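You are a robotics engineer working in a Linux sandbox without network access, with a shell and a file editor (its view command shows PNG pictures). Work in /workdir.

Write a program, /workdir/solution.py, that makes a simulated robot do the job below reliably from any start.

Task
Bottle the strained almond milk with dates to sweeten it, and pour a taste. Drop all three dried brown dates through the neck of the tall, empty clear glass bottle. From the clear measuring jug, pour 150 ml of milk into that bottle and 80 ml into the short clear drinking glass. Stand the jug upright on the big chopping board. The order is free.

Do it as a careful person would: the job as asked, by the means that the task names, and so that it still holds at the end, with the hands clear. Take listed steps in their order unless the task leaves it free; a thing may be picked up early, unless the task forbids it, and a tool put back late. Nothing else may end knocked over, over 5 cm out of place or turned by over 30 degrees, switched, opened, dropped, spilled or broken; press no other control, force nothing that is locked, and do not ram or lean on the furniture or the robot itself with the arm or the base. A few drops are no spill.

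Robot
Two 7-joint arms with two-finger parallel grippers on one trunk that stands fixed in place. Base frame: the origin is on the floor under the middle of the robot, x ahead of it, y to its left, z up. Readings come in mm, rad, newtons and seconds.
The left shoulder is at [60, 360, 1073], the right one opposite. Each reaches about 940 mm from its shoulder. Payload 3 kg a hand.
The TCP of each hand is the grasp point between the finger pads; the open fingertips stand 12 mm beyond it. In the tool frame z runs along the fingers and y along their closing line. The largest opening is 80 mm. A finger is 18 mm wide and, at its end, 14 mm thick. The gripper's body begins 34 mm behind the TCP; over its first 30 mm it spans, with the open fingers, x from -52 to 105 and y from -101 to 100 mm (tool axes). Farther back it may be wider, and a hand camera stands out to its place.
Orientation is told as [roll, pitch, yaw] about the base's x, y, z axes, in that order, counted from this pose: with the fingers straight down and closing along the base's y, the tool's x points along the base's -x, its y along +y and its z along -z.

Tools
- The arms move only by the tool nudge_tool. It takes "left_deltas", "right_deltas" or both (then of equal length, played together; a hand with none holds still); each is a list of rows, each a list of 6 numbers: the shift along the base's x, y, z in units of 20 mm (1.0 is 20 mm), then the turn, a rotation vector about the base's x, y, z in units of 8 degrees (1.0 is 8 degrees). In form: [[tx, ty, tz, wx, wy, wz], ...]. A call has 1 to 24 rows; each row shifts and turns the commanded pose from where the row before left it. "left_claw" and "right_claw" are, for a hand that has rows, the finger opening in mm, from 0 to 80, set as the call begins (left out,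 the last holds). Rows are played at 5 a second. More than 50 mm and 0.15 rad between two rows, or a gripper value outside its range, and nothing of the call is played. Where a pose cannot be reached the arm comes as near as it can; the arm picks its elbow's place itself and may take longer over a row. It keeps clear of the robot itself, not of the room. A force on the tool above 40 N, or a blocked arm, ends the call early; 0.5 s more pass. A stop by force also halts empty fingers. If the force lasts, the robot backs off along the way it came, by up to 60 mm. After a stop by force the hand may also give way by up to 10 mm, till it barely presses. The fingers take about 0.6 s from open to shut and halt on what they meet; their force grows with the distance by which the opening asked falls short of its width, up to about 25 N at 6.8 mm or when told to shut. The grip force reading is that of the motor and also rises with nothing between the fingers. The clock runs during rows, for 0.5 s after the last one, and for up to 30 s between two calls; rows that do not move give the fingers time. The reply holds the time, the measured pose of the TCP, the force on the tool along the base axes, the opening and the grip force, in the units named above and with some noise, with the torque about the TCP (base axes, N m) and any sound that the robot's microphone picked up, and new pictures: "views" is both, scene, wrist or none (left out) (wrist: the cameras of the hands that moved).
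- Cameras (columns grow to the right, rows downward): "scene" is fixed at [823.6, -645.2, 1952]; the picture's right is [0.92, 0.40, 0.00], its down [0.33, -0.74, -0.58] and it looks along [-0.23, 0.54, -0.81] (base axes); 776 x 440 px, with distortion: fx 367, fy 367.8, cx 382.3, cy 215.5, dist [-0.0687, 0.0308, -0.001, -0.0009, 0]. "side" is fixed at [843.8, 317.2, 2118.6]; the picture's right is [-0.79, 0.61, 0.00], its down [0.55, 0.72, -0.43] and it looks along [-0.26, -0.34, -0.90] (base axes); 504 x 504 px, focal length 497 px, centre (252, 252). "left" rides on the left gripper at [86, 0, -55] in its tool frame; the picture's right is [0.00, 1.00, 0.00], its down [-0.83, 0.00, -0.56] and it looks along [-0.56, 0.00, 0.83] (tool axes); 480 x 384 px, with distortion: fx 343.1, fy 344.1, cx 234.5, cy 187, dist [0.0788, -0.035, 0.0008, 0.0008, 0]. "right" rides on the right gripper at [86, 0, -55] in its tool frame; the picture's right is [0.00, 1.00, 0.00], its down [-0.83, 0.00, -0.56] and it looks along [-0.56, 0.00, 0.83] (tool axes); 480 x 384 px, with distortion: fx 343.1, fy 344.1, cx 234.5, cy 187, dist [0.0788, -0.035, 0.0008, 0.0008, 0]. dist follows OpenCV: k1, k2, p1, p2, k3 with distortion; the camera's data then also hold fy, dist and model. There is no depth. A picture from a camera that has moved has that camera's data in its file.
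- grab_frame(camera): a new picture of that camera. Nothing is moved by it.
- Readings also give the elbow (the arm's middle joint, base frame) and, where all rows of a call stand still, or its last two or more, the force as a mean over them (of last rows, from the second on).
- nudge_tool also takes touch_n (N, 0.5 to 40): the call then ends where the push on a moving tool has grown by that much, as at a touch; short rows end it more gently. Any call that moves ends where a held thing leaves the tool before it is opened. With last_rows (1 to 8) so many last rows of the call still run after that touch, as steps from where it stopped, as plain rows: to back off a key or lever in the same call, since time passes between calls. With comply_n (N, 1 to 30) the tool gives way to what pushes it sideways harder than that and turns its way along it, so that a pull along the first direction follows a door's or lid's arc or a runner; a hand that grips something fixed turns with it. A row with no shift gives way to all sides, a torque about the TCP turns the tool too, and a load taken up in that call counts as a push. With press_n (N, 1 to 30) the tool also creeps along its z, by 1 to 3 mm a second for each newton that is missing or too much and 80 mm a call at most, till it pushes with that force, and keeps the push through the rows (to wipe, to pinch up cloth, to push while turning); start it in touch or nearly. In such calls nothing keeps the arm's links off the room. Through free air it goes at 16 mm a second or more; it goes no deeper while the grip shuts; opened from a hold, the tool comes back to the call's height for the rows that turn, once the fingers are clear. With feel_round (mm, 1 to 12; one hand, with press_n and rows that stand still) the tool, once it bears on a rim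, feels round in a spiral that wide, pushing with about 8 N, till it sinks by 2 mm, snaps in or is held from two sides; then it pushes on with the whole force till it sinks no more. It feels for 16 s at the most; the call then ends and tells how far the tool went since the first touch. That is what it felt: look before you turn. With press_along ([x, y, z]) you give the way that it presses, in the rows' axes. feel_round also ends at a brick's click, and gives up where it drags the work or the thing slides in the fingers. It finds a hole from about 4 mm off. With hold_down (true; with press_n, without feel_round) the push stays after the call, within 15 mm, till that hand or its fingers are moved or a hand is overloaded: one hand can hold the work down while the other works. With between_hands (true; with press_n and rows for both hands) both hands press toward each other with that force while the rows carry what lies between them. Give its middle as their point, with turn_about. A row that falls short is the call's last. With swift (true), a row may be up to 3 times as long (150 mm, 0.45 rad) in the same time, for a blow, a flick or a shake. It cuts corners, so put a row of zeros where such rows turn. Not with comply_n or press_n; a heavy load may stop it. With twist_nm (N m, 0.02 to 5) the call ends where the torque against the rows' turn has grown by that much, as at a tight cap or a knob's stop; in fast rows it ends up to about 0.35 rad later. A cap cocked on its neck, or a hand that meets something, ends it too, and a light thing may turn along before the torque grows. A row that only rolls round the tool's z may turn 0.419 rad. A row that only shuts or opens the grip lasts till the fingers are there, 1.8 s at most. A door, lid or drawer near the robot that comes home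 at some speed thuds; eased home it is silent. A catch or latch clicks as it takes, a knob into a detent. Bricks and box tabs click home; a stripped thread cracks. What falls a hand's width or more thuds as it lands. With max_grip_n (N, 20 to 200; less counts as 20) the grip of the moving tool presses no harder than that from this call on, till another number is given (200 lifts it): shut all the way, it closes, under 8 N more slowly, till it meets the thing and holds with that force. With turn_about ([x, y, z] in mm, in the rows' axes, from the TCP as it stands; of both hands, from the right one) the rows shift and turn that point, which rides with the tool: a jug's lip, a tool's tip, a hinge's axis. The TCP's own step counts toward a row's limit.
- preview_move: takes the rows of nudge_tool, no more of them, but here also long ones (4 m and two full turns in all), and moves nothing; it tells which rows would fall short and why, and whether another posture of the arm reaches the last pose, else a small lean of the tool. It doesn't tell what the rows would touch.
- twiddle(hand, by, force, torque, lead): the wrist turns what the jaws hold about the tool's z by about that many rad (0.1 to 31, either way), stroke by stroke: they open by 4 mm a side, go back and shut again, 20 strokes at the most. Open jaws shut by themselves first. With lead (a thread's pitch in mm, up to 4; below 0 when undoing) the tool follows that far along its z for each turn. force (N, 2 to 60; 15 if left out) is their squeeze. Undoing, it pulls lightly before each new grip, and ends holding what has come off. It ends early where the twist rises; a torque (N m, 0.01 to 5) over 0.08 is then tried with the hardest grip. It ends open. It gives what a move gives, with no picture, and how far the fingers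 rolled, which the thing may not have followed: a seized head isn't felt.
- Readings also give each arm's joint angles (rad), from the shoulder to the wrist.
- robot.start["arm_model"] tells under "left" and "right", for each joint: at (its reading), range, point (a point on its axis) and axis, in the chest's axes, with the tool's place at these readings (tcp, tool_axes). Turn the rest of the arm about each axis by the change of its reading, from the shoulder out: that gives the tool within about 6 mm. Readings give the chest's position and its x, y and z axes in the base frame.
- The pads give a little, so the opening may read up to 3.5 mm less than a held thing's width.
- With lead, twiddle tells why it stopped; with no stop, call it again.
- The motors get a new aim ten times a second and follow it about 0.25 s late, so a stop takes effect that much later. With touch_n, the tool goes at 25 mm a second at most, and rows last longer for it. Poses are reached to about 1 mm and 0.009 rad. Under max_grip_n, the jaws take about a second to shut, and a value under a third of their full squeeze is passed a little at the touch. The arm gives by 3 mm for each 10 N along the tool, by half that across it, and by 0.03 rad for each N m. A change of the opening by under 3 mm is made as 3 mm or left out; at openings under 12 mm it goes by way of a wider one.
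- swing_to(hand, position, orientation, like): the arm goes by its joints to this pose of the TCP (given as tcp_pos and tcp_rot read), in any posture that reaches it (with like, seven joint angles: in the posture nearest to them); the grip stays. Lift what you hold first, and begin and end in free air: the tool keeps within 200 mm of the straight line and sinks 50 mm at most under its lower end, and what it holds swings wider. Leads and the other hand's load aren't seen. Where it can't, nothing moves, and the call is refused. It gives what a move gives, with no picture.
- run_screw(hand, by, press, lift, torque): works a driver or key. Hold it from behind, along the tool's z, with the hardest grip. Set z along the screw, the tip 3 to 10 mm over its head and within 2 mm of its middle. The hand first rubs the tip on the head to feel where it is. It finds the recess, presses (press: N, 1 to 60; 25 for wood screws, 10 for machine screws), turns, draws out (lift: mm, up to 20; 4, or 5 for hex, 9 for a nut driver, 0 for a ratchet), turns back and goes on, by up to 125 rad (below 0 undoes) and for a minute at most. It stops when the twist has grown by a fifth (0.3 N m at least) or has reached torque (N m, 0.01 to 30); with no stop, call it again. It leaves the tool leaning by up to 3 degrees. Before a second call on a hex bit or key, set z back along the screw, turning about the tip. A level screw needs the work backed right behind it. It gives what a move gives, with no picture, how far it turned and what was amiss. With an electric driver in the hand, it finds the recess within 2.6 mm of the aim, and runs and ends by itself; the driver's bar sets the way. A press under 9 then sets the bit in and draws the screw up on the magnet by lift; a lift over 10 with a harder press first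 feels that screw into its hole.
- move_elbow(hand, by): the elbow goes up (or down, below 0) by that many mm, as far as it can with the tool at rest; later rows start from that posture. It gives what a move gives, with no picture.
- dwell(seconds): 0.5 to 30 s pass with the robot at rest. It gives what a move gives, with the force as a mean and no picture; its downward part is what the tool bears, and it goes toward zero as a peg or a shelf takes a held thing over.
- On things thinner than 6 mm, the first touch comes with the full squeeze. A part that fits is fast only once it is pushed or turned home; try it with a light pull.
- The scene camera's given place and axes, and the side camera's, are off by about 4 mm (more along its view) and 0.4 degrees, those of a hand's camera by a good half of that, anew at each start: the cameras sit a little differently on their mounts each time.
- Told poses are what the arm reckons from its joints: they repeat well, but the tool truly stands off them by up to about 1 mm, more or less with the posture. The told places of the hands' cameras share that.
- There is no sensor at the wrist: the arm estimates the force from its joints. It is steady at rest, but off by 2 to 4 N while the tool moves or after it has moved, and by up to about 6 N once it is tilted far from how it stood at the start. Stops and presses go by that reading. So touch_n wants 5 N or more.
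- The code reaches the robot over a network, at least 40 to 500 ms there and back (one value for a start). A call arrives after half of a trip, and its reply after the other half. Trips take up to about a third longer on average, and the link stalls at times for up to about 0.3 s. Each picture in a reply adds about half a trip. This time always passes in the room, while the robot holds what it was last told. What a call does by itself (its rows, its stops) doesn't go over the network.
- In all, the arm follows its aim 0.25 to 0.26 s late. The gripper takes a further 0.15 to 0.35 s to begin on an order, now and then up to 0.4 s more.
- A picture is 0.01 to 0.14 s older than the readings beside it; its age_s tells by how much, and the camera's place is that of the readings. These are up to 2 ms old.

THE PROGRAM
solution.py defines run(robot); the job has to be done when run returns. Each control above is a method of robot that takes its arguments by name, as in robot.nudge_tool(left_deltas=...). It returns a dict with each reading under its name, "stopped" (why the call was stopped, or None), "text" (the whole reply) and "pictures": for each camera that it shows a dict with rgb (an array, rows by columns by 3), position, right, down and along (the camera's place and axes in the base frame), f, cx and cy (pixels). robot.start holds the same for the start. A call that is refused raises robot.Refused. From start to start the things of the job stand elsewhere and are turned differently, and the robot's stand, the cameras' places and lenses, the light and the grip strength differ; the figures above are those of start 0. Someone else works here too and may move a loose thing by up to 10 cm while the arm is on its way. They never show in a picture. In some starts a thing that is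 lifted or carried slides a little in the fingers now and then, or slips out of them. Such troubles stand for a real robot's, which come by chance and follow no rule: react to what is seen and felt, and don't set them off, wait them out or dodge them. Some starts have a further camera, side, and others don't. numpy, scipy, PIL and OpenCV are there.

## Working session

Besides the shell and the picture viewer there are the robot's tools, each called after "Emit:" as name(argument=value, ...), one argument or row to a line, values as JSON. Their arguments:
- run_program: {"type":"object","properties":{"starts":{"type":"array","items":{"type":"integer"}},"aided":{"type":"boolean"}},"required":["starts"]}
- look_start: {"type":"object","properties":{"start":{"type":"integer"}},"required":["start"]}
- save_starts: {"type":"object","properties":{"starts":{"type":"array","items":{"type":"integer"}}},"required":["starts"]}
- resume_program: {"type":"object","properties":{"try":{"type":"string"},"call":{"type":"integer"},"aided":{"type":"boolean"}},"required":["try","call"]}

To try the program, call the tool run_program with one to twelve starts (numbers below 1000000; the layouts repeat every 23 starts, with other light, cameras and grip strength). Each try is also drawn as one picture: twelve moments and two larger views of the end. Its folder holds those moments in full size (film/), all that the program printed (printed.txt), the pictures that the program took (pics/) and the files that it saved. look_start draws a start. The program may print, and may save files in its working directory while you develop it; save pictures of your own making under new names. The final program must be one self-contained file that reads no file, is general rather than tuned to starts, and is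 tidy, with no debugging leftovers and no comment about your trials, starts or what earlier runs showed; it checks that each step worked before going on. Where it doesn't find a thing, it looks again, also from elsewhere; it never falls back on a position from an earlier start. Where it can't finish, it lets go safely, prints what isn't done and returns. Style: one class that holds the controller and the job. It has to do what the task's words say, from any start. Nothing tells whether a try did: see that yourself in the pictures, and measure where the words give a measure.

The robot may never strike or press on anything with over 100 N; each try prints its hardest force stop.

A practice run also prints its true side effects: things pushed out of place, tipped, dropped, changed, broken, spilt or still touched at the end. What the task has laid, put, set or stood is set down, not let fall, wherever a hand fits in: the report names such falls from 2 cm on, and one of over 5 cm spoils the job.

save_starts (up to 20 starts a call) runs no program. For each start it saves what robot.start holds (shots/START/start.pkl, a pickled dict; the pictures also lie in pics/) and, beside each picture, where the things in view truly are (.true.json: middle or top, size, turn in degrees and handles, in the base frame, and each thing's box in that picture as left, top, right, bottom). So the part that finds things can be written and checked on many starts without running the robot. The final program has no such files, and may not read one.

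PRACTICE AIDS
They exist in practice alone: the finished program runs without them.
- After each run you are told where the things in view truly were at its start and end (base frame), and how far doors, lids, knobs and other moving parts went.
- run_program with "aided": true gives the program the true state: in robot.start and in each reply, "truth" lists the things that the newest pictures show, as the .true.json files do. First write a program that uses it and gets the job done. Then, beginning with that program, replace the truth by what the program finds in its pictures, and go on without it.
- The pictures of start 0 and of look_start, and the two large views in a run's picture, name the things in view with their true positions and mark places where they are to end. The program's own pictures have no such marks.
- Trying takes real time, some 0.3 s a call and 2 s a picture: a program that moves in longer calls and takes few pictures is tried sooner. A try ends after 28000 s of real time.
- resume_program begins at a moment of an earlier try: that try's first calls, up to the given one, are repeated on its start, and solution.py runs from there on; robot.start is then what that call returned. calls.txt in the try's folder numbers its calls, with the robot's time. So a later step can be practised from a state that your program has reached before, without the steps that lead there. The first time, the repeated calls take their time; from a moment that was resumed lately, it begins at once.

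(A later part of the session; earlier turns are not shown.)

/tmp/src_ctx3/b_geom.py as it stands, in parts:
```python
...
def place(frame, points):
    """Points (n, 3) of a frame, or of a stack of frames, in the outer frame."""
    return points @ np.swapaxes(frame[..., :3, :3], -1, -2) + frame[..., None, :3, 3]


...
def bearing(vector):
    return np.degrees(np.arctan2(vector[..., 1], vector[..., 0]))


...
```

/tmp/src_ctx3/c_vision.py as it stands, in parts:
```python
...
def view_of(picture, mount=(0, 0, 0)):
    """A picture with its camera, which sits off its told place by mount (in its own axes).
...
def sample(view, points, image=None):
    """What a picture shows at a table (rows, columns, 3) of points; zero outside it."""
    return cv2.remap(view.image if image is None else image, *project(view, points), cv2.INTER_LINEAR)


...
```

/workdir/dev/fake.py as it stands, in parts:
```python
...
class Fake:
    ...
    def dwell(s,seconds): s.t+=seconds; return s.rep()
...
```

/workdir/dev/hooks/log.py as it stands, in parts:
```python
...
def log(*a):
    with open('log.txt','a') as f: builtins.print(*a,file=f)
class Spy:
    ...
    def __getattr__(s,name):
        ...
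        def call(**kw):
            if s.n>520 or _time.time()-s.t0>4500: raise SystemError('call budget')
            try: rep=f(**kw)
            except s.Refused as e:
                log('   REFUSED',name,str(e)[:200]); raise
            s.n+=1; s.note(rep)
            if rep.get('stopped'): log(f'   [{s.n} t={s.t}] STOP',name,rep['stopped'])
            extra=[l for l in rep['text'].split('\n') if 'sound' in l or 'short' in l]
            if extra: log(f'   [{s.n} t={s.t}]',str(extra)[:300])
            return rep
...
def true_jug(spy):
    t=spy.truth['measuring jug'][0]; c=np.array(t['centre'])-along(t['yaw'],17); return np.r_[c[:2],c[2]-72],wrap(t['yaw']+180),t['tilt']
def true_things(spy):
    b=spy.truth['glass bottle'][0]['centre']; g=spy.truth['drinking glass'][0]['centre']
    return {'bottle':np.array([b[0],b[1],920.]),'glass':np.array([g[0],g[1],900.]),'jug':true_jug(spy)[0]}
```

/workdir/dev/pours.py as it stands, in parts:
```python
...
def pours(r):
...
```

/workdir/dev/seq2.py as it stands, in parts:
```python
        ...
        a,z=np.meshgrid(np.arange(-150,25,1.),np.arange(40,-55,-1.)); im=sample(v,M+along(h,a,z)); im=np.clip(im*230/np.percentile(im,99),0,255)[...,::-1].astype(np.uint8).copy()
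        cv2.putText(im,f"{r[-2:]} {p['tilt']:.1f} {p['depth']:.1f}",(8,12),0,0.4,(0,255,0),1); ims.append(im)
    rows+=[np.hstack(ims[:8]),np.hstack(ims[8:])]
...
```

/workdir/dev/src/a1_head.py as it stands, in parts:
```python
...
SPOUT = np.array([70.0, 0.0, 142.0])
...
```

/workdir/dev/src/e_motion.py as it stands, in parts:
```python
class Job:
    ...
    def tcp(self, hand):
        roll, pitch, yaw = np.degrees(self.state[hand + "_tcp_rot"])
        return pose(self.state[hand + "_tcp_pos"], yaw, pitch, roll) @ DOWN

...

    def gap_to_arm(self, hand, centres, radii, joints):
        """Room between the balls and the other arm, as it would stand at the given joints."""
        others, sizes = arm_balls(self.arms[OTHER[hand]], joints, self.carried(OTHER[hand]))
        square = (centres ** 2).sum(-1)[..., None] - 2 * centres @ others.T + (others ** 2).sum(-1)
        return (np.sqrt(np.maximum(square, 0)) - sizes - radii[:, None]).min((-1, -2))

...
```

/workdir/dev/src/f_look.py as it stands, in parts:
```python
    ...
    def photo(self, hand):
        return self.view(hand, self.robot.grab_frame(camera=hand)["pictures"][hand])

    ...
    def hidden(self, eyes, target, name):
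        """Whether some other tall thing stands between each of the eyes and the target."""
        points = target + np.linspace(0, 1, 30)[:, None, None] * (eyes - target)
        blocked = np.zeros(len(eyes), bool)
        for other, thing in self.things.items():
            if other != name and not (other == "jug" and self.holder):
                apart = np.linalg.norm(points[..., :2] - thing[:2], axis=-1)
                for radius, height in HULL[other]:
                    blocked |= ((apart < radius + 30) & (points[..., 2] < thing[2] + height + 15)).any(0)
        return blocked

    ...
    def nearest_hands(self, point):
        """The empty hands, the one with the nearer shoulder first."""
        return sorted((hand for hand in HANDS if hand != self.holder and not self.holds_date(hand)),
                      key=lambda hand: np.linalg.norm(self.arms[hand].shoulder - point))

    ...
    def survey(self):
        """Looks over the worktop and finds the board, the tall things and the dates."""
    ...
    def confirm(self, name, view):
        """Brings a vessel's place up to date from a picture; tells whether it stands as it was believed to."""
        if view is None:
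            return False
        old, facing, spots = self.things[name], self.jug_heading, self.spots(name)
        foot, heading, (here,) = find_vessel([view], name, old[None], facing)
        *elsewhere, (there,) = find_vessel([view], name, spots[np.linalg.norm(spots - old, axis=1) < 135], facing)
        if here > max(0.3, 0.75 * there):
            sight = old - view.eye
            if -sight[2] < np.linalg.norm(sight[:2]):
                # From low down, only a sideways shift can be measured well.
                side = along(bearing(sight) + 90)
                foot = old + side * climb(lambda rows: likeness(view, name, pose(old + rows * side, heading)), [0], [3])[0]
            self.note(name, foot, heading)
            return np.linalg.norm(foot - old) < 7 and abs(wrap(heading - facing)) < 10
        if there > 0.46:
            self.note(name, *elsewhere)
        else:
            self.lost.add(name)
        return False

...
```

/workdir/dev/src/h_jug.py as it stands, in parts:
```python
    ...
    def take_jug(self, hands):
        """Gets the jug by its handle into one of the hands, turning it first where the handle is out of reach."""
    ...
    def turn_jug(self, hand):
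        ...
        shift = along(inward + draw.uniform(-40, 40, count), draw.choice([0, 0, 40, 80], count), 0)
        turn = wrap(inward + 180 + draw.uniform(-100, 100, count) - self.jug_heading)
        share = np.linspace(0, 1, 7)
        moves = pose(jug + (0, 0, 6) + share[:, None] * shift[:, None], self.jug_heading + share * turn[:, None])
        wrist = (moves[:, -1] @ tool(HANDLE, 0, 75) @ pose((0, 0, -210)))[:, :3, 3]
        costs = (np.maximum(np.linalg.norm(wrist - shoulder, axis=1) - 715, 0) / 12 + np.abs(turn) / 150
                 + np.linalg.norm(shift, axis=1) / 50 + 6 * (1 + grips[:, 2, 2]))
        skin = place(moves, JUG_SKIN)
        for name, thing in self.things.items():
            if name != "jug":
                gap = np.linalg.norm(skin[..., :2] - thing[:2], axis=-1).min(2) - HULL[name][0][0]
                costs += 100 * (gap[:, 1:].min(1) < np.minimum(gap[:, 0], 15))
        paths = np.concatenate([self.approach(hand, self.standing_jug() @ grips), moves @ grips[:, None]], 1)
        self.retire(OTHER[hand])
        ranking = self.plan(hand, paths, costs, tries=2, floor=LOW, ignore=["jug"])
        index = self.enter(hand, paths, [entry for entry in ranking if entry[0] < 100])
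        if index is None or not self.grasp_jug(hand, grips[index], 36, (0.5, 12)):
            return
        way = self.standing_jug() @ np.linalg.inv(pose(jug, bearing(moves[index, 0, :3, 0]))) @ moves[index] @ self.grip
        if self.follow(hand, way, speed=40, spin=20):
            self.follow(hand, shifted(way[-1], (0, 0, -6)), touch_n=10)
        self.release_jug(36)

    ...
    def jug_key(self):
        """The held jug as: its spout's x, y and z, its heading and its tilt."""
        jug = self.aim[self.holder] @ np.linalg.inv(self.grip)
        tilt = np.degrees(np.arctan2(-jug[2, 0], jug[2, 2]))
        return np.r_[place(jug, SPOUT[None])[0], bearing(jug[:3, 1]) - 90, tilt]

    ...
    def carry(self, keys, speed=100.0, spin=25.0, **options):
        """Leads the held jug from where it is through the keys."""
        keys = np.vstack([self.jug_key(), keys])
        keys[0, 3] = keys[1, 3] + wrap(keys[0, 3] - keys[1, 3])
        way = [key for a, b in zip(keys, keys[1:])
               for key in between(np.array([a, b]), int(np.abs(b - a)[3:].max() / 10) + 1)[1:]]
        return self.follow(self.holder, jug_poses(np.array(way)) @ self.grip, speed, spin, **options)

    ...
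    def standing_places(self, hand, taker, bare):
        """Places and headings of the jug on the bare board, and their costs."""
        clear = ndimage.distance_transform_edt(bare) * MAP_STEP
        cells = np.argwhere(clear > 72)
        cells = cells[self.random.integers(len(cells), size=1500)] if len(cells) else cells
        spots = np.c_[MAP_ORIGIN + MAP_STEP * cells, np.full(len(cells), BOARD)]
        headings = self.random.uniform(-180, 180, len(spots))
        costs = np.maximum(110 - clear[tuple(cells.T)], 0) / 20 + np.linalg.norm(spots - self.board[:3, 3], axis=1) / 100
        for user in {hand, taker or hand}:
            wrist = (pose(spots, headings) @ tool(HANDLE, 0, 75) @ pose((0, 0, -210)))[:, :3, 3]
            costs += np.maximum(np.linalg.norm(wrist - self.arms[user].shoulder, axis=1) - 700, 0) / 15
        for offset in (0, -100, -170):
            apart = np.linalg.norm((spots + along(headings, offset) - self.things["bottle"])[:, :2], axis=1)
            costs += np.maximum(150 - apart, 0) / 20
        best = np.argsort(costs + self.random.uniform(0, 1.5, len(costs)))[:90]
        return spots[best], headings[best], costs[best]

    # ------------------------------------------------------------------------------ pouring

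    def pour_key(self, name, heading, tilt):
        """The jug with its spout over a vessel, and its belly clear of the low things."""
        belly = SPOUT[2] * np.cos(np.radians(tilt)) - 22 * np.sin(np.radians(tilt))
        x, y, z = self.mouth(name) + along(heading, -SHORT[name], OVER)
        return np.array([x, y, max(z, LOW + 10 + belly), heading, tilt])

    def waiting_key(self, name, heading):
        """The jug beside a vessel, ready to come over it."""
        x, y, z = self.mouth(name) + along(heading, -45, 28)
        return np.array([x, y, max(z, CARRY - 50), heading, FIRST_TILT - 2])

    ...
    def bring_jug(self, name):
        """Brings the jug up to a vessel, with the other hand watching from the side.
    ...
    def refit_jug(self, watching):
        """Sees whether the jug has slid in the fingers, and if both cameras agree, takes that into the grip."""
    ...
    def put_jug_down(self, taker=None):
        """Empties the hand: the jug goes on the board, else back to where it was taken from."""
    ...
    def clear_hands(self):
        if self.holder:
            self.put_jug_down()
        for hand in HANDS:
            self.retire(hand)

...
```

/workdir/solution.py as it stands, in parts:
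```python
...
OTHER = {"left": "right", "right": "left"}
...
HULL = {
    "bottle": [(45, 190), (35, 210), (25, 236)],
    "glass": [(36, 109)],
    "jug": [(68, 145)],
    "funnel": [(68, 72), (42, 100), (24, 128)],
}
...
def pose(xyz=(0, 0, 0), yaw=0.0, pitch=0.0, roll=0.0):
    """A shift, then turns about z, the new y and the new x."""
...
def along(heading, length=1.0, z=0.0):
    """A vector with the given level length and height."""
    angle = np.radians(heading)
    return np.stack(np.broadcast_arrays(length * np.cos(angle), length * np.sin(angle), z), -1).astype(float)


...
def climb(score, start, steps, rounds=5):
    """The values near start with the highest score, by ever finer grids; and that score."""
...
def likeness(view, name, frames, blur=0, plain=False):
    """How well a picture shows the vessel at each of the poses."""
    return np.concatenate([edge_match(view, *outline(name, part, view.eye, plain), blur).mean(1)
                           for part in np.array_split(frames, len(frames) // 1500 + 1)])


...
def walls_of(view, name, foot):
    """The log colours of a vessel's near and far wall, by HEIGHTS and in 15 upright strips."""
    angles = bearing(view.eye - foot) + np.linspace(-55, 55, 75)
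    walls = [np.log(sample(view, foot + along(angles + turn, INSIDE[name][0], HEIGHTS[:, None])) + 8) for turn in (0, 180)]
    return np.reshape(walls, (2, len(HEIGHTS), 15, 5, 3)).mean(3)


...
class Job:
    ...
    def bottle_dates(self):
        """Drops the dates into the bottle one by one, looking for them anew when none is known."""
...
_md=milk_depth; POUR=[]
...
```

```bash
cd /workdir/dev; python3 - <<'E'
def sub(f,a,b):
    s=open(f).read(); assert s.count(a)==1,(f,a,s.count(a)); open(f,'w').write(s.replace(a,b))
sub('/workdir/dev/src/f_look.py','''                foot = old + side * climb(lambda rows: likeness(view, name, pose(old + rows * side, heading)), [0], [3])[0]
''','''                shift, _ = climb(lambda rows: likeness(view, name, pose(old + rows * side, heading))
                                 - 0.003 * rows[:, 0] ** 2, [0], [3])
                foot = old + shift * side
''')
sub('/workdir/dev/src/f_look.py','''        for other, thing in self.things.items():
            if other != name and not (other == "jug" and self.holder):
                apart = np.linalg.norm(points[..., :2] - thing[:2], axis=-1)
                for radius, height in HULL[other]:
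                    blocked |= ((apart < radius + 30) & (points[..., 2] < thing[2] + height + 15)).any(0)
''','''        for axis, radius, top in self.obstacles([name]):
            apart = np.linalg.norm(points[..., :2] - axis, axis=-1)
            blocked |= ((apart < radius + 30) & (points[..., 2] < top + 15)).any(0)
''')
sub('/workdir/dev/src/e_motion.py','''        for name, thing in self.things.items():
            if name not in ignore and not (name == "jug" and self.holder):
                apart = np.linalg.norm(centres[..., :2] - thing[:2], axis=-1)
                for radius, height in HULL[name]:
                    gap = np.hypot(np.maximum(apart - radius, 0), np.maximum(centres[..., 2] - thing[2] - height, 0))
                    gaps.append((gap - radii).min(-1))
''','''        for axis, radius, top in self.obstacles(ignore):
            apart = np.linalg.norm(centres[..., :2] - axis, axis=-1)
            gaps.append((np.hypot(np.maximum(apart - radius, 0), np.maximum(centres[..., 2] - top, 0)) - radii).min(-1))
''')
sub('/workdir/dev/src/e_motion.py','''    def gap_to_arm(''','''    def obstacles(self, ignore):
        """Upright cylinders (axis, radius, top) around the tall things that stand on the worktop."""
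        for name, foot in self.things.items():
            if name not in ignore and not (name == "jug" and self.holder):
                yield from ((foot[:2], radius, foot[2] + height) for radius, height in HULL[name])
                if name == "jug":
                    yield (foot + along(self.jug_heading, -85))[:2], 20, foot[2] + 140

    def gap_to_arm(''')
sub('/workdir/dev/src/h_jug.py','''            costs += np.maximum(150 - apart, 0) / 20
''','''            costs += np.maximum(150 - apart, 0) / 20
        for date in self.dates:
            for offset, needed in ((0, 190), (-85, 140)):
                apart = np.linalg.norm((spots + along(headings, offset) - date[:3])[:, :2], axis=1)
                costs += np.maximum(needed - apart, 0) / 8
''')
E
rm -rf /tmp/ticket; mkdir /tmp/ticket; sed -i 's/s.n>520 or _time.time()-s.t0>4500/s.n>520 or _time.time()-s.t0>BUDGET/' hooks/log.py; sed -i '1a BUDGET=4200' hooks/log.py
cat > hooks/exp20.py <<'E'
import os
BUDGET=3300
def dump(j,name,h):
    k=j.waiting_key(name,h); k[:3]+=along(h,-55,0)
    j.carry(k); k[4]=100; r=j.carry(k,spin=20); j.state=j.robot.dwell(seconds=2); log('dumped',r,j.jug_key()); j.photo(OTHER[j.holder])
def shot(j,name,empty,calm):
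    w=OTHER[j.holder]; v=j.photo(w); d=_md(walls_of(v,name,j.things[name]),empty,name,55); h=j.holder
    log(f'   [{j.robot.n} t={j.robot.t}] {name} tilt {j.jug_key()[4]:.1f} depth {d:.1f}',(j.tcp(h)-j.aim[h])[:3,3],j.state[h+'_wrist_force'],j.state[h+'_torque'],'real %.0f'%(_time.time()-j.robot.t0))
    POUR.append(dict(n=j.robot.n,t=j.robot.t,name=name,tilt=j.jug_key()[4],depth=d,calm=calm,foot=j.things[name],mount=np.median(j.mounts[w],0),watcher=w,jug=j.aim[h]@np.linalg.inv(j.grip)))
def job_main(j):
    for k in range(12):
        try: os.mkdir(f'/tmp/ticket/{k}'); break
        except OSError: pass
    dates,fast,go_on=[(0,0,0),(0,1,0),(1,1,0),(0,0,0),(0,1,0),(1,1,0),(0,0,0),(0,1,1),(1,1,0),(0,0,1),(0,1,1),(1,1,0)][k]
    log('VARIANT dates',dates,'fast',fast,'go_on',go_on)
    j.survey()
    if dates: j.bottle_dates()
    j.take_jug(j.nearest_hands(j.things['jug'])); name='bottle'
    h,view=j.bring_jug(name); j.confirm(name,view); j.refit_jug(view)
    j.carry(j.pour_key(name,h,42),speed=60); empty=walls_of(j.photo(OTHER[j.holder]),name,j.things[name])
    for t in (50,54): j.carry(j.pour_key(name,h,t),spin=6); shot(j,name,empty,0)
    for t in (np.arange(55.6,68.5,1.6) if fast else np.arange(55,67.5,.8)):
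        j.carry(j.pour_key(name,h,t),spin=2.5)
        if not fast: j.state=j.robot.dwell(seconds=.5)
        shot(j,name,empty,0)
    j.state=j.robot.dwell(seconds=.5); shot(j,name,empty,0)
    j.carry(j.pour_key(name,h,t-8),spin=10); shot(j,name,empty,1)
    for i in range(3): j.state=j.robot.dwell(seconds=.6); shot(j,name,empty,1)
    log('true',true_things(j.robot),true_jug(j.robot),'believed',j.things,j.jug_key())
    j.carry(j.waiting_key(name,h))
    if go_on:
        j.put_jug_down(); j.bottle_dates(); j.clear_hands()
    else: dump(j,name,h)
E
python3 build.py log trace exp20; python3 -m pyflakes ../solution.py 2>/dev/null | head
```

```text
(no output)
```

Emit:
run_program(
  starts=[54,55,56,57,59,62,64,65,67,69,70,72],
  aided=true,
)

```text
start 54: the program ran to its end; ended at 104 s after 95 calls; force stops 0; side effects: measuring jug tipped; spilled 162 ml or g; measuring jug is still touched; something was spilt; picture: runs/020_start54/film.png
truly, at the start (base frame, mm): dried date middle [648.0, -264.0, 928.0], turned 93.0 degrees; glass bottle middle [525.0, -43.0, 1038.0], turned 93.0 degrees; dried date middle [739.0, -259.0, 927.0], turned 94.0 degrees; dried date middle [700.0, -134.0, 928.0], turned 93.0 degrees; measuring jug middle [840.0, 189.0, 972.0], turned -158.0 degrees; drinking glass middle [510.0, 159.0, 955.0], turned 176.0 degrees; big chopping board middle [651.0, -182.0, 910.0], turned 93.0 degrees
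truly, at the end (base frame, mm): dried date middle [648.0, -264.0, 928.0], turned 93.0 degrees; glass bottle middle [525.0, -43.0, 1038.0], turned 93.0 degrees; dried date middle [739.0, -259.0, 927.0], turned 94.0 degrees; dried date middle [700.0, -134.0, 928.0], turned 93.0 degrees; measuring jug middle [659.0, 36.0, 1281.0], turned -149.0 degrees; drinking glass middle [510.0, 159.0, 955.0], turned 176.0 degrees; big chopping board middle [651.0, -182.0, 910.0], turned 93.0 degrees; blender cup middle [731.0, -516.0, 984.0], turned 90.0 degrees; cinnamon stick middle [828.0, -317.0, 925.0], turned 30.0 degrees; cinnamon stick middle [843.0, -333.0, 925.0], turned 23.0 degrees; copper measuring scoop middle [870.0, -251.0, 931.0], turned 55.0 degrees; steel measuring cup middle [826.0, -170.0, 943.0], turned -118.0 degrees; bottle lid middle [460.0, 0.0, 926.0], turned 93.0 degrees
truly, parts that move: hanging ring turns from -80 (shut) to 80 (open) degrees: -0 at the start, -0 to -0 on the way, -0 at the end

start 55: the program ran to its end; ended at 173 s after 115 calls; force stops 0; side effects: measuring jug tipped; spilled 155 ml or g; measuring jug is still touched; something was spilt; picture: runs/020_start55/film.png
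truly, at the start (base frame, mm): dried date middle [701.0, -148.0, 928.0], turned 90.0 degrees; glass bottle middle [589.0, 78.0, 1038.0], turned 90.0 degrees; dried date middle [792.0, -148.0, 927.0], turned 91.0 degrees; dried date middle [759.0, -21.0, 928.0], turned 90.0 degrees; measuring jug middle [860.0, 249.0, 972.0], turned 176.0 degrees; drinking glass middle [543.0, 274.0, 955.0], turned -148.0 degrees; big chopping board middle [708.0, -67.0, 910.0], turned 90.0 degrees; bottle lid middle [526.0, 124.0, 926.0], turned 90.0 degrees
truly, at the end (base frame, mm): dried date middle [617.0, 78.0, 938.0], turned -91.0 degrees; glass bottle middle [589.0, 78.0, 1038.0], turned 90.0 degrees; dried date middle [596.0, 97.0, 938.0], turned 27.0 degrees; dried date middle [592.0, 61.0, 939.0], turned -13.0 degrees; measuring jug middle [698.0, 186.0, 1281.0], turned -136.0 degrees; drinking glass middle [543.0, 274.0, 955.0], turned -148.0 degrees; big chopping board middle [708.0, -67.0, 910.0], turned 90.0 degrees; cinnamon stick middle [878.0, -210.0, 925.0], turned 27.0 degrees; cinnamon stick middle [892.0, -228.0, 925.0], turned 20.0 degrees; copper measuring scoop middle [923.0, -147.0, 931.0], turned 52.0 degrees; steel measuring cup middle [883.0, -63.0, 943.0], turned -121.0 degrees; blender cup middle [781.0, -466.0, 984.0], turned 90.0 degrees; bottle lid middle [526.0, 124.0, 926.0], turned 90.0 degrees
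truly, parts that move: hanging ring turns from -80 (shut) to 80 (open) degrees: -0 at the start, -0 to -0 on the way, -0 at the end

start 56: the program ran to its end; ended at 234 s after 148 calls; force stops 0; side effects: none; picture: runs/020_start56/film.png
truly, at the start (base frame, mm): dried date middle [663.0, -240.0, 928.0], turned 97.0 degrees; glass bottle middle [526.0, -28.0, 1038.0], turned 97.0 degrees; dried date middle [754.0, -229.0, 927.0], turned 98.0 degrees; dried date middle [706.0, -107.0, 928.0], turned 97.0 degrees; measuring jug middle [744.0, 213.0, 972.0], turned 154.0 degrees; drinking glass middle [473.0, 155.0, 955.0], turned -179.0 degrees; big chopping board middle [661.0, -158.0, 910.0], turned 97.0 degrees
truly, at the end (base frame, mm): dried date middle [508.0, -1.0, 937.0], turned -152.0 degrees; glass bottle middle [526.0, -28.0, 1038.0], turned 97.0 degrees; dried date middle [547.0, -27.0, 938.0], turned 123.0 degrees; dried date middle [499.0, -35.0, 938.0], turned -61.0 degrees; measuring jug middle [486.0, -155.0, 992.0], turned -142.0 degrees; drinking glass middle [473.0, 155.0, 955.0], turned -179.0 degrees; big chopping board middle [661.0, -158.0, 910.0], turned 97.0 degrees; almond jar lid middle [480.0, 640.0, 1034.0], turned 90.0 degrees; funnel middle [505.0, 368.0, 962.0], turned 90.0 degrees
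truly, parts that move: hanging ring turns from -80 (shut) to 80 (open) degrees: -0 at the start, -0 to -0 on the way, -0 at the end

start 57: the program ran to its end; ended at 108 s after 103 calls; force stops 0; side effects: measuring jug tipped; spilled 162 ml or g; measuring jug is still touched; something was spilt; picture: runs/020_start57/film.png
truly, at the start (base frame, mm): dried date middle [701.0, -198.0, 928.0], turned 90.0 degrees; glass bottle middle [589.0, 28.0, 1038.0], turned 90.0 degrees; dried date middle [792.0, -198.0, 927.0], turned 91.0 degrees; dried date middle [759.0, -71.0, 928.0], turned 90.0 degrees; measuring jug middle [770.0, 216.0, 972.0], turned 149.0 degrees; drinking glass middle [525.0, 223.0, 955.0], turned 100.0 degrees; big chopping board middle [708.0, -117.0, 910.0], turned 90.0 degrees
truly, at the end (base frame, mm): dried date middle [701.0, -198.0, 928.0], turned 90.0 degrees; glass bottle middle [589.0, 28.0, 1038.0], turned 90.0 degrees; dried date middle [792.0, -198.0, 927.0], turned 91.0 degrees; dried date middle [759.0, -71.0, 928.0], turned 90.0 degrees; measuring jug middle [697.0, 136.0, 1281.0], turned -135.0 degrees; drinking glass middle [525.0, 223.0, 955.0], turned 100.0 degrees; big chopping board middle [708.0, -117.0, 910.0], turned 90.0 degrees; hanging ring middle [844.0, -180.0, 952.0], turned to -0.0 degrees (shut -80.0, open 80.0); cinnamon stick middle [878.0, -260.0, 925.0], turned 27.0 degrees; cinnamon stick middle [892.0, -278.0, 925.0], turned 20.0 degrees; copper measuring scoop middle [923.0, -197.0, 931.0], turned 52.0 degrees; steel measuring cup middle [883.0, -113.0, 943.0], turned -121.0 degrees; blender cup middle [781.0, -516.0, 984.0], turned 90.0 degrees; bottle lid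 middle [526.0, 74.0, 926.0], turned 90.0 degrees
truly, parts that move: hanging ring turns from -80 (shut) to 80 (open) degrees: -0 at the start, -0 to -0 on the way, -0 at the end

start 59: the program ran to its end; ended at 81 s after 65 calls; force stops 0; side effects: measuring jug tipped; spilled 128 ml or g; measuring jug is still touched; something was spilt; picture: runs/020_start59/film.png
truly, at the start (base frame, mm): dried date middle [650.0, -249.0, 928.0], turned 90.0 degrees; glass bottle middle [539.0, -22.0, 1038.0], turned 90.0 degrees; dried date middle [742.0, -248.0, 927.0], turned 91.0 degrees; dried date middle [709.0, -121.0, 928.0], turned 90.0 degrees; measuring jug middle [739.0, 173.0, 972.0], turned -177.0 degrees; drinking glass middle [464.0, 139.0, 955.0], turned 32.0 degrees; big chopping board middle [658.0, -167.0, 910.0], turned 90.0 degrees
truly, at the end (base frame, mm): dried date middle [650.0, -249.0, 928.0], turned 90.0 degrees; glass bottle middle [539.0, -22.0, 1038.0], turned 90.0 degrees; dried date middle [742.0, -248.0, 927.0], turned 91.0 degrees; dried date middle [709.0, -121.0, 928.0], turned 90.0 degrees; measuring jug middle [674.0, 56.0, 1283.0], turned -150.0 degrees; drinking glass middle [464.0, 139.0, 955.0], turned 32.0 degrees; big chopping board middle [658.0, -167.0, 910.0], turned 90.0 degrees; cinnamon stick middle [828.0, -311.0, 925.0], turned 27.0 degrees; cinnamon stick middle [842.0, -328.0, 925.0], turned 20.0 degrees; copper measuring scoop middle [873.0, -247.0, 931.0], turned 52.0 degrees; steel measuring cup middle [833.0, -164.0, 943.0], turned -121.0 degrees; blender cup middle [731.0, -566.0, 984.0], turned 90.0 degrees; bottle lid middle [476.0, 23.0, 926.0], turned 90.0 degrees
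truly, parts that move: hanging ring turns from -80 (shut) to 80 (open) degrees: -0 at the start, -0 to -0 on the way, -0 at the end

start 62: the program ran to its end; ended at 96 s after 63 calls; force stops 0; side effects: measuring jug tipped; spilled 132 ml or g; measuring jug is still touched; something was spilt; picture: runs/020_start62/film.png
truly, at the start (base frame, mm): dried date middle [700.0, -199.0, 928.0], turned 90.0 degrees; glass bottle middle [589.0, 28.0, 1038.0], turned 90.0 degrees; dried date middle [792.0, -198.0, 927.0], turned 91.0 degrees; dried date middle [759.0, -71.0, 928.0], turned 90.0 degrees; measuring jug middle [877.0, 224.0, 972.0], turned -158.0 degrees; drinking glass middle [483.0, 182.0, 955.0], turned 135.0 degrees; big chopping board middle [708.0, -117.0, 910.0], turned 90.0 degrees
truly, at the end (base frame, mm): dried date middle [700.0, -199.0, 928.0], turned 90.0 degrees; glass bottle middle [589.0, 28.0, 1038.0], turned 90.0 degrees; dried date middle [792.0, -198.0, 927.0], turned 91.0 degrees; dried date middle [759.0, -71.0, 928.0], turned 90.0 degrees; measuring jug middle [701.0, 139.0, 1283.0], turned -135.0 degrees; drinking glass middle [483.0, 182.0, 955.0], turned 135.0 degrees; big chopping board middle [708.0, -117.0, 910.0], turned 90.0 degrees; cinnamon stick middle [878.0, -261.0, 925.0], turned 27.0 degrees; cinnamon stick middle [892.0, -278.0, 925.0], turned 20.0 degrees; copper measuring scoop middle [923.0, -197.0, 931.0], turned 52.0 degrees; steel measuring cup middle [883.0, -114.0, 943.0], turned -121.0 degrees; blender cup middle [781.0, -516.0, 984.0], turned 90.0 degrees; bottle lid middle [526.0, 73.0, 926.0], turned 90.0 degrees
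truly, parts that move: hanging ring turns from -80 (shut) to 80 (open) degrees: -0 at the start, -0 to -0 on the way, -0 at the end

start 64: the program ran to its end; ended at 172 s after 116 calls; force stops 0; side effects: measuring jug tipped; spilled 153 ml or g; measuring jug is still touched; something was spilt; picture: runs/020_start64/film.png
truly, at the start (base frame, mm): dried date middle [673.0, -254.0, 928.0], turned 85.0 degrees; glass bottle middle [583.0, -18.0, 1038.0], turned 85.0 degrees; dried date middle [764.0, -262.0, 927.0], turned 85.0 degrees; dried date middle [743.0, -132.0, 928.0], turned 85.0 degrees; measuring jug middle [778.0, 243.0, 972.0], turned 178.0 degrees; drinking glass middle [590.0, 174.0, 955.0], turned 49.0 degrees; big chopping board middle [688.0, -173.0, 910.0], turned 85.0 degrees
truly, at the end (base frame, mm): dried date middle [586.0, -33.0, 939.0], turned -143.0 degrees; glass bottle middle [583.0, -18.0, 1038.0], turned 85.0 degrees; dried date middle [565.0, -21.0, 938.0], turned -85.0 degrees; dried date middle [593.0, -2.0, 938.0], turned 165.0 degrees; measuring jug middle [692.0, 90.0, 1281.0], turned -135.0 degrees; drinking glass middle [590.0, 174.0, 955.0], turned 49.0 degrees; big chopping board middle [688.0, -173.0, 910.0], turned 85.0 degrees; cinnamon stick middle [844.0, -332.0, 925.0], turned 22.0 degrees; copper measuring scoop middle [895.0, -273.0, 931.0], turned 47.0 degrees; cinnamon stick middle [856.0, -350.0, 925.0], turned 15.0 degrees; steel measuring cup middle [863.0, -186.0, 943.0], turned -126.0 degrees; blender cup middle [781.0, -516.0, 984.0], turned 90.0 degrees; bottle lid middle [524.0, 33.0, 926.0], turned 85.0 degrees
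truly, parts that move: hanging ring turns from -80 (shut) to 80 (open) degrees: -0 at the start, -0 to -0 on the way, -0 at the end

start 65: the program ran to its end; ended at 93 s after 92 calls; force stops 0; side effects: measuring jug tipped; spilled 155 ml or g; measuring jug is still touched; something was spilt; picture: runs/020_start65/film.png
truly, at the start (base frame, mm): dried date middle [639.0, -250.0, 928.0], turned 94.0 degrees; glass bottle middle [510.0, -32.0, 1038.0], turned 94.0 degrees; dried date middle [729.0, -243.0, 927.0], turned 95.0 degrees; dried date middle [687.0, -119.0, 928.0], turned 95.0 degrees; measuring jug middle [671.0, 190.0, 972.0], turned 90.0 degrees; drinking glass middle [525.0, 153.0, 955.0], turned -47.0 degrees; big chopping board middle [640.0, -168.0, 910.0], turned 95.0 degrees
truly, at the end (base frame, mm): dried date middle [639.0, -250.0, 928.0], turned 94.0 degrees; glass bottle middle [510.0, -32.0, 1038.0], turned 94.0 degrees; dried date middle [729.0, -243.0, 927.0], turned 95.0 degrees; dried date middle [687.0, -119.0, 928.0], turned 95.0 degrees; measuring jug middle [645.0, 46.0, 1282.0], turned -150.0 degrees; drinking glass middle [525.0, 153.0, 955.0], turned -47.0 degrees; big chopping board middle [640.0, -168.0, 910.0], turned 95.0 degrees; hanging ring middle [780.0, -221.0, 952.0], turned to -0.0 degrees (shut -80.0, open 80.0); cinnamon stick middle [820.0, -298.0, 925.0], turned 31.0 degrees; cinnamon stick middle [836.0, -315.0, 925.0], turned 24.0 degrees; copper measuring scoop middle [860.0, -232.0, 931.0], turned 56.0 degrees; steel measuring cup middle [815.0, -152.0, 943.0], turned -117.0 degrees; blender cup middle [731.0, -566.0, 984.0], turned 90.0 degrees; bottle lid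 middle [444.0, 8.0, 926.0], turned 94.0 degrees
truly, parts that move: hanging ring turns from -80 (shut) to 80 (open) degrees: -0 at the start, -0 to -0 on the way, -0 at the end; kitchen scale tare button slides from 0 (shut) to 2 (open) mm: -0 at the start, -0 to -0 on the way, -0 at the end

start 67: the program ran to its end; ended at 248 s after 177 calls; force stops 0; side effects: none; picture: runs/020_start67/film.png
truly, at the start (base frame, mm): dried date middle [700.0, -199.0, 928.0], turned 90.0 degrees; glass bottle middle [589.0, 28.0, 1038.0], turned 90.0 degrees; dried date middle [792.0, -198.0, 927.0], turned 91.0 degrees; dried date middle [759.0, -71.0, 928.0], turned 90.0 degrees; measuring jug middle [747.0, 218.0, 972.0], turned -175.0 degrees; drinking glass middle [509.0, 162.0, 955.0], turned 2.0 degrees; big chopping board middle [708.0, -117.0, 910.0], turned 90.0 degrees
truly, at the end (base frame, mm): dried date middle [593.0, 53.0, 938.0], turned 166.0 degrees; glass bottle middle [589.0, 28.0, 1038.0], turned 90.0 degrees; dried date middle [586.0, 33.0, 938.0], turned -55.0 degrees; dried date middle [565.0, 8.0, 940.0], turned -48.0 degrees; measuring jug middle [526.0, -104.0, 992.0], turned -149.0 degrees; drinking glass middle [509.0, 162.0, 955.0], turned 2.0 degrees; big chopping board middle [708.0, -117.0, 910.0], turned 90.0 degrees; almond jar lid middle [530.0, 640.0, 1034.0], turned 90.0 degrees; funnel middle [555.0, 368.0, 962.0], turned 90.0 degrees
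truly, parts that move: hanging ring turns from -80 (shut) to 80 (open) degrees: -0 at the start, -0 to 0.8 on the way, 0.8 at the end

start 69: the program ran to its end; ended at 194 s after 126 calls; force stops 0; side effects: measuring jug tipped; spilled 136 ml or g; measuring jug is still touched; something was spilt; picture: runs/020_start69/film.png
truly, at the start (base frame, mm): dried date middle [700.0, -199.0, 928.0], turned 90.0 degrees; glass bottle middle [589.0, 28.0, 1038.0], turned 90.0 degrees; dried date middle [792.0, -198.0, 927.0], turned 91.0 degrees; dried date middle [759.0, -71.0, 928.0], turned 90.0 degrees; measuring jug middle [793.0, 223.0, 972.0], turned -160.0 degrees; drinking glass middle [544.0, 203.0, 955.0], turned -172.0 degrees; big chopping board middle [708.0, -117.0, 910.0], turned 90.0 degrees
truly, at the end (base frame, mm): dried date middle [599.0, 44.0, 938.0], turned 135.0 degrees; glass bottle middle [589.0, 28.0, 1038.0], turned 90.0 degrees; dried date middle [574.0, 33.0, 938.0], turned -34.0 degrees; dried date middle [594.0, 6.0, 938.0], turned -165.0 degrees; measuring jug middle [723.0, 103.0, 1282.0], turned -149.0 degrees; drinking glass middle [544.0, 203.0, 955.0], turned -172.0 degrees; big chopping board middle [708.0, -117.0, 910.0], turned 90.0 degrees; cinnamon stick middle [878.0, -261.0, 925.0], turned 27.0 degrees; cinnamon stick middle [892.0, -278.0, 925.0], turned 20.0 degrees; blender cup middle [781.0, -516.0, 984.0], turned 90.0 degrees; copper measuring scoop middle [923.0, -197.0, 931.0], turned 52.0 degrees; bottle lid middle [526.0, 73.0, 926.0], turned 90.0 degrees; steel measuring cup middle [883.0, -114.0, 943.0], turned -121.0 degrees
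truly, parts that move: hanging ring turns from -80 (shut) to 80 (open) degrees: -0 at the start, -0 to -0 on the way, -0 at the end

start 70: the program ran to its end; ended at 169 s after 118 calls; force stops 0; side effects: measuring jug tipped; spilled 148 ml or g; measuring jug is still touched; something was spilt; picture: runs/020_start70/film.png
truly, at the start (base frame, mm): dried date middle [700.0, -199.0, 928.0], turned 90.0 degrees; glass bottle middle [589.0, 28.0, 1038.0], turned 90.0 degrees; dried date middle [792.0, -198.0, 927.0], turned 91.0 degrees; dried date middle [759.0, -71.0, 928.0], turned 90.0 degrees; measuring jug middle [746.0, 205.0, 972.0], turned 163.0 degrees; drinking glass middle [514.0, 200.0, 955.0], turned -32.0 degrees; big chopping board middle [708.0, -117.0, 910.0], turned 90.0 degrees
truly, at the end (base frame, mm): dried date middle [570.0, 36.0, 938.0], turned 129.0 degrees; glass bottle middle [589.0, 28.0, 1038.0], turned 90.0 degrees; dried date middle [599.0, 53.0, 938.0], turned -178.0 degrees; dried date middle [591.0, 9.0, 938.0], turned -165.0 degrees; measuring jug middle [724.0, 105.0, 1281.0], turned -152.0 degrees; drinking glass middle [514.0, 200.0, 955.0], turned -32.0 degrees; big chopping board middle [708.0, -117.0, 910.0], turned 90.0 degrees; cinnamon stick middle [878.0, -261.0, 925.0], turned 27.0 degrees; cinnamon stick middle [892.0, -278.0, 925.0], turned 20.0 degrees; copper measuring scoop middle [923.0, -197.0, 931.0], turned 52.0 degrees; blender cup middle [781.0, -516.0, 984.0], turned 90.0 degrees; bottle lid middle [526.0, 73.0, 926.0], turned 90.0 degrees; steel measuring cup middle [883.0, -114.0, 943.0], turned -121.0 degrees
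truly, parts that move: hanging ring turns from -80 (shut) to 80 (open) degrees: -0 at the start, -0 to -0 on the way, -0 at the end

start 72: the program ran to its end; ended at 226 s after 152 calls; force stops 0; side effects: none; picture: runs/020_start72/film.png
truly, at the start (base frame, mm): dried date middle [700.0, -199.0, 928.0], turned 90.0 degrees; glass bottle middle [589.0, 28.0, 1038.0], turned 90.0 degrees; dried date middle [792.0, -198.0, 927.0], turned 91.0 degrees; dried date middle [759.0, -71.0, 928.0], turned 90.0 degrees; measuring jug middle [764.0, 212.0, 972.0], turned -172.0 degrees; drinking glass middle [585.0, 216.0, 955.0], turned 23.0 degrees; big chopping board middle [708.0, -117.0, 910.0], turned 90.0 degrees
truly, at the end (base frame, mm): dried date middle [600.0, 44.0, 939.0], turned -152.0 degrees; glass bottle middle [589.0, 28.0, 1038.0], turned 90.0 degrees; dried date middle [581.0, 55.0, 938.0], turned -157.0 degrees; dried date middle [589.0, 1.0, 938.0], turned 155.0 degrees; measuring jug middle [518.0, -103.0, 992.0], turned -156.0 degrees; drinking glass middle [585.0, 216.0, 955.0], turned 23.0 degrees; big chopping board middle [708.0, -117.0, 910.0], turned 90.0 degrees; almond jar lid middle [530.0, 640.0, 1034.0], turned 90.0 degrees; funnel middle [555.0, 368.0, 962.0], turned 90.0 degrees
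truly, parts that move: hanging ring turns from -80 (shut) to 80 (open) degrees: -0 at the start, -0.9 to -0 on the way, -0.6 at the end
```

```bash
cd /workdir/runs; for r in 020_*; do echo "== $r $(grep VARIANT $r/log.txt)"; grep -E " tilt " $r/log.txt | awk '{printf "%s/%s ", $5,$7; if(NR==1)a=$NF; b=$NF}END{print "  real",a,b}'; grep -E "refit|darkened|drop_date|STOP|LOST|False" $r/log.txt | cut -c1-90 | tr '\n' ';'; echo; done; cd ../dev; cat > seq3.py <<'E'
from pours import *
rows=[]
for r in sys.argv[1:]:
    S=pours(r)[0]; R=[p for p in S['rows'] if p['tilt']>59 and not p['calm']]; R=[R[int(i)] for i in np.linspace(0,len(R)-1,7)]+[S['rows'][-4]]; ims=[]
    for p in R:
        v=view_of(pic(p['file']),S['mount']); M=place(p['jug'],SPOUT[None])[0]; h=bearing(p['jug'][:3,1])-90
        a,z=np.meshgrid(np.arange(-140,35,1.),np.arange(35,-55,-1.)); im=sample(v,M+along(h,a,z)); im=np.clip(im*230/np.percentile(im,99),0,255)[...,::-1].astype(np.uint8).copy()
        cv2.putText(im,f"{r[-2:]} {p['tilt']:.1f} {p['depth']:.1f}",(8,12),0,0.4,(0,255,0),1); ims.append(im)
    rows.append(np.hstack(ims))
cv2.imwrite('v.png',np.vstack(rows))
E
python3 seq3.py 020_start{54,57,65,67,56,59,62,72,55,64,69,70}
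```

```text
== 020_start54 VARIANT dates 0 fast 0 go_on 0
50.0/3.8 54.0/4.9 55.0/4.4 55.8/4.6 56.6/5.0 57.4/4.9 58.2/6.2 59.0/5.9 59.8/5.5 60.6/6.0 61.4/7.6 62.2/12.7 63.0/13.4 63.8/17.2 64.6/19.6 65.4/23.6 66.2/25.4 67.0/27.1 67.0/29.2 59.0/27.7 59.0/27.9 59.0/27.9 59.0/27.7   real 472 2163
   held refit (array([-0.25,  0.75,  7.12]), np.float64(0.9278612683296203));END {} 0 False 95 103.7;
== 020_start55 VARIANT dates 1 fast 1 go_on 0
50.0/0.0 54.0/4.3 55.6/4.4 57.2/4.4 58.8/5.5 60.4/5.1 62.0/7.9 63.6/13.3 65.2/20.0 66.8/24.1 68.4/29.8 68.4/29.8 60.4/34.5 60.4/33.6 60.4/31.2 60.4/32.7   real 648 1949
   darkened 924;[24 t=39.9] drop_date ['right'] -> True 62.2s;   darkened 1216;[41 t=68.2] drop_date ['right'] -> True 55.2s;   darkened 876;[58 t=98.0] drop_date ['right'] -> True 62.0s;END {} 3 False 115 172.7;
== 020_start56 VARIANT dates 0 fast 1 go_on 1
50.0/0.0 54.0/0.0 55.6/0.0 57.2/0.0 58.8/0.0 60.4/3.6 62.0/5.6 63.6/8.2 65.2/12.7 66.8/19.1 68.4/24.6 68.4/26.3 60.4/27.3 60.4/27.1 60.4/26.9 60.4/27.1   real 265 1501
   darkened 20;[90 t=137.1] drop_date ['right'] -> False 38.1s;   darkened 0;[107 t=166.3] drop_date ['right'] -> False 43.8s;   darkened 0;[124 t=194.4] drop_date ['right'] -> False 40.4s;END {} 0 False 148 233.9;
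== 020_start57 VARIANT dates 0 fast 0 go_on 0
50.0/0.0 54.0/3.3 55.0/0.0 55.8/0.0 56.6/0.0 57.4/4.0 58.2/4.6 59.0/6.7 59.8/7.1 60.6/7.1 61.4/10.3 62.2/13.9 63.0/14.8 63.8/16.4 64.6/20.4 65.4/22.9 66.2/26.6 67.0/28.7 67.0/29.8 59.0/30.1 59.0/29.4 59.0/29.3 59.0/29.3   real 457 2231
   [14 t=19.8] STOP nudge_tool stopped in row 6 (left hand): the held thing left the tool;;[18 t=27.0] lift_jug [] -> False 130.3s;END {} 0 False 103 108.2;
== 020_start59 VARIANT dates 0 fast 1 go_on 0
50.0/0.0 54.0/0.0 55.6/0.0 57.2/0.0 58.8/0.0 60.4/0.0 62.0/0.0 63.6/0.0 65.2/0.0 66.8/0.0 68.4/0.0 68.4/0.0 60.4/0.0 60.4/0.0 60.4/0.0 60.4/0.0   real 396 1625
   held refit (array([-0.75, -1.  ,  2.12]), np.float64(0.9488057373046875));END {} 0 False 65 81.1;
== 020_start62 VARIANT dates 0 fast 1 go_on 0
50.0/0.0 54.0/0.0 55.6/0.0 57.2/0.0 58.8/5.7 60.4/5.9 62.0/8.6 63.6/14.9 65.2/19.6 66.8/25.2 68.4/28.5 68.4/32.5 60.4/31.4 60.4/31.8 60.4/31.8 60.4/31.6   real 251 1756
END {} 0 False 63 95.8;
== 020_start64 VARIANT dates 1 fast 1 go_on 0
50.0/4.9 54.0/4.9 55.6/5.5 57.2/4.9 58.8/5.4 60.4/3.9 62.0/7.4 63.6/14.7 65.2/20.8 66.8/26.5 68.4/27.9 68.4/32.9 60.4/33.0 60.4/33.7 60.4/33.8 60.4/33.7   real 596 1928
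   darkened 644;[24 t=38.6] drop_date ['right'] -> True 56.8s;   darkened 792;[42 t=68.3] drop_date ['right'] -> True 57.3s;   darkened 780;[59 t=98.8] drop_date ['right'] -> True 68.5s;END {} 3 False 116 172.3;
== 020_start65 VARIANT dates 0 fast 0 go_on 0
50.0/0.0 54.0/0.0 55.0/0.0 55.8/0.0 56.6/0.0 57.4/0.0 58.2/0.0 59.0/6.4 59.8/8.6 60.6/5.6 61.4/6.5 62.2/9.5 63.0/11.8 63.8/16.3 64.6/18.3 65.4/21.7 66.2/22.8 67.0/24.1 67.0/26.2 59.0/26.2 59.0/25.2 59.0/25.3 59.0/25.4   real 196 2053
END {} 0 False 92 93.1;
== 020_start67 VARIANT dates 0 fast 0 go_on 1
50.0/4.2 54.0/4.6 55.0/4.8 55.8/4.9 56.6/4.8 57.4/4.7 58.2/4.3 59.0/5.3 59.8/5.2 60.6/5.6 61.4/5.1 62.2/7.5 63.0/9.9 63.8/11.8 64.6/14.9 65.4/16.9 66.2/21.5 67.0/23.6 67.0/25.8 59.0/23.7 59.0/23.9 59.0/23.8 59.0/23.6   real 266 1993
   [97 t=116.3] STOP nudge_tool stopped in row 8 (left hand): the force on the tool change;   darkened 0;[119 t=154.9] drop_date ['right'] -> False 28.1s;   darkened 0;[136 t=184.8] drop_date ['right'] -> False 26.5s;   darkened 0;[153 t=212.5] drop_date ['right'] -> False 24.3s;END {} 0 False 177 247.9;
== 020_start69 VARIANT dates 1 fast 1 go_on 0
50.0/3.1 54.0/3.2 55.6/3.3 57.2/3.2 58.8/3.1 60.4/6.7 62.0/7.2 63.6/13.6 65.2/19.9 66.8/23.0 68.4/28.4 68.4/30.2 60.4/31.8 60.4/32.1 60.4/31.9 60.4/31.8   real 689 1942
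   darkened 612;[25 t=40.3] drop_date ['right'] -> True 62.0s;   darkened 780;[42 t=69.9] drop_date ['right'] -> True 60.9s;   darkened 848;[65 t=111.9] drop_date ['right'] -> True 66.8s;END {} 3 False 122 193.8;
== 020_start70 VARIANT dates 1 fast 1 go_on 0
50.0/0.0 54.0/0.0 55.6/0.0 57.2/0.0 58.8/0.0 60.4/5.8 62.0/5.0 63.6/7.7 65.2/18.4 66.8/21.0 68.4/27.2 68.4/26.8 60.4/29.0 60.4/30.5 60.4/30.7 60.4/30.5   real 598 1923
   darkened 672;[24 t=38.2] drop_date ['right'] -> True 59.1s;   darkened 716;[41 t=66.7] drop_date ['right'] -> True 49.2s;   darkened 512;[59 t=96.1] drop_date ['right'] -> True 62.2s;END {} 3 False 116 168.4;
== 020_start72 VARIANT dates 0 fast 1 go_on 1
50.0/0.0 54.0/0.0 55.6/4.2 57.2/3.4 58.8/3.4 60.4/5.1 62.0/5.8 63.6/7.5 65.2/13.9 66.8/17.7 68.4/23.2 68.4/26.3 60.4/27.7 60.4/27.2 60.4/27.2 60.4/27.2   real 247 1413
   [69 t=93.5] STOP nudge_tool stopped in row 8 (left hand): the force on the tool changed;   darkened 0;[90 t=129.9] drop_date ['right'] -> False 38.8s;   darkened 0;[107 t=160.6] drop_date ['right'] -> False 38.9s;   darkened 0;[125 t=189.8] drop_date ['right'] -> False 39.4s;END {} 0 False 151 225.7;
```

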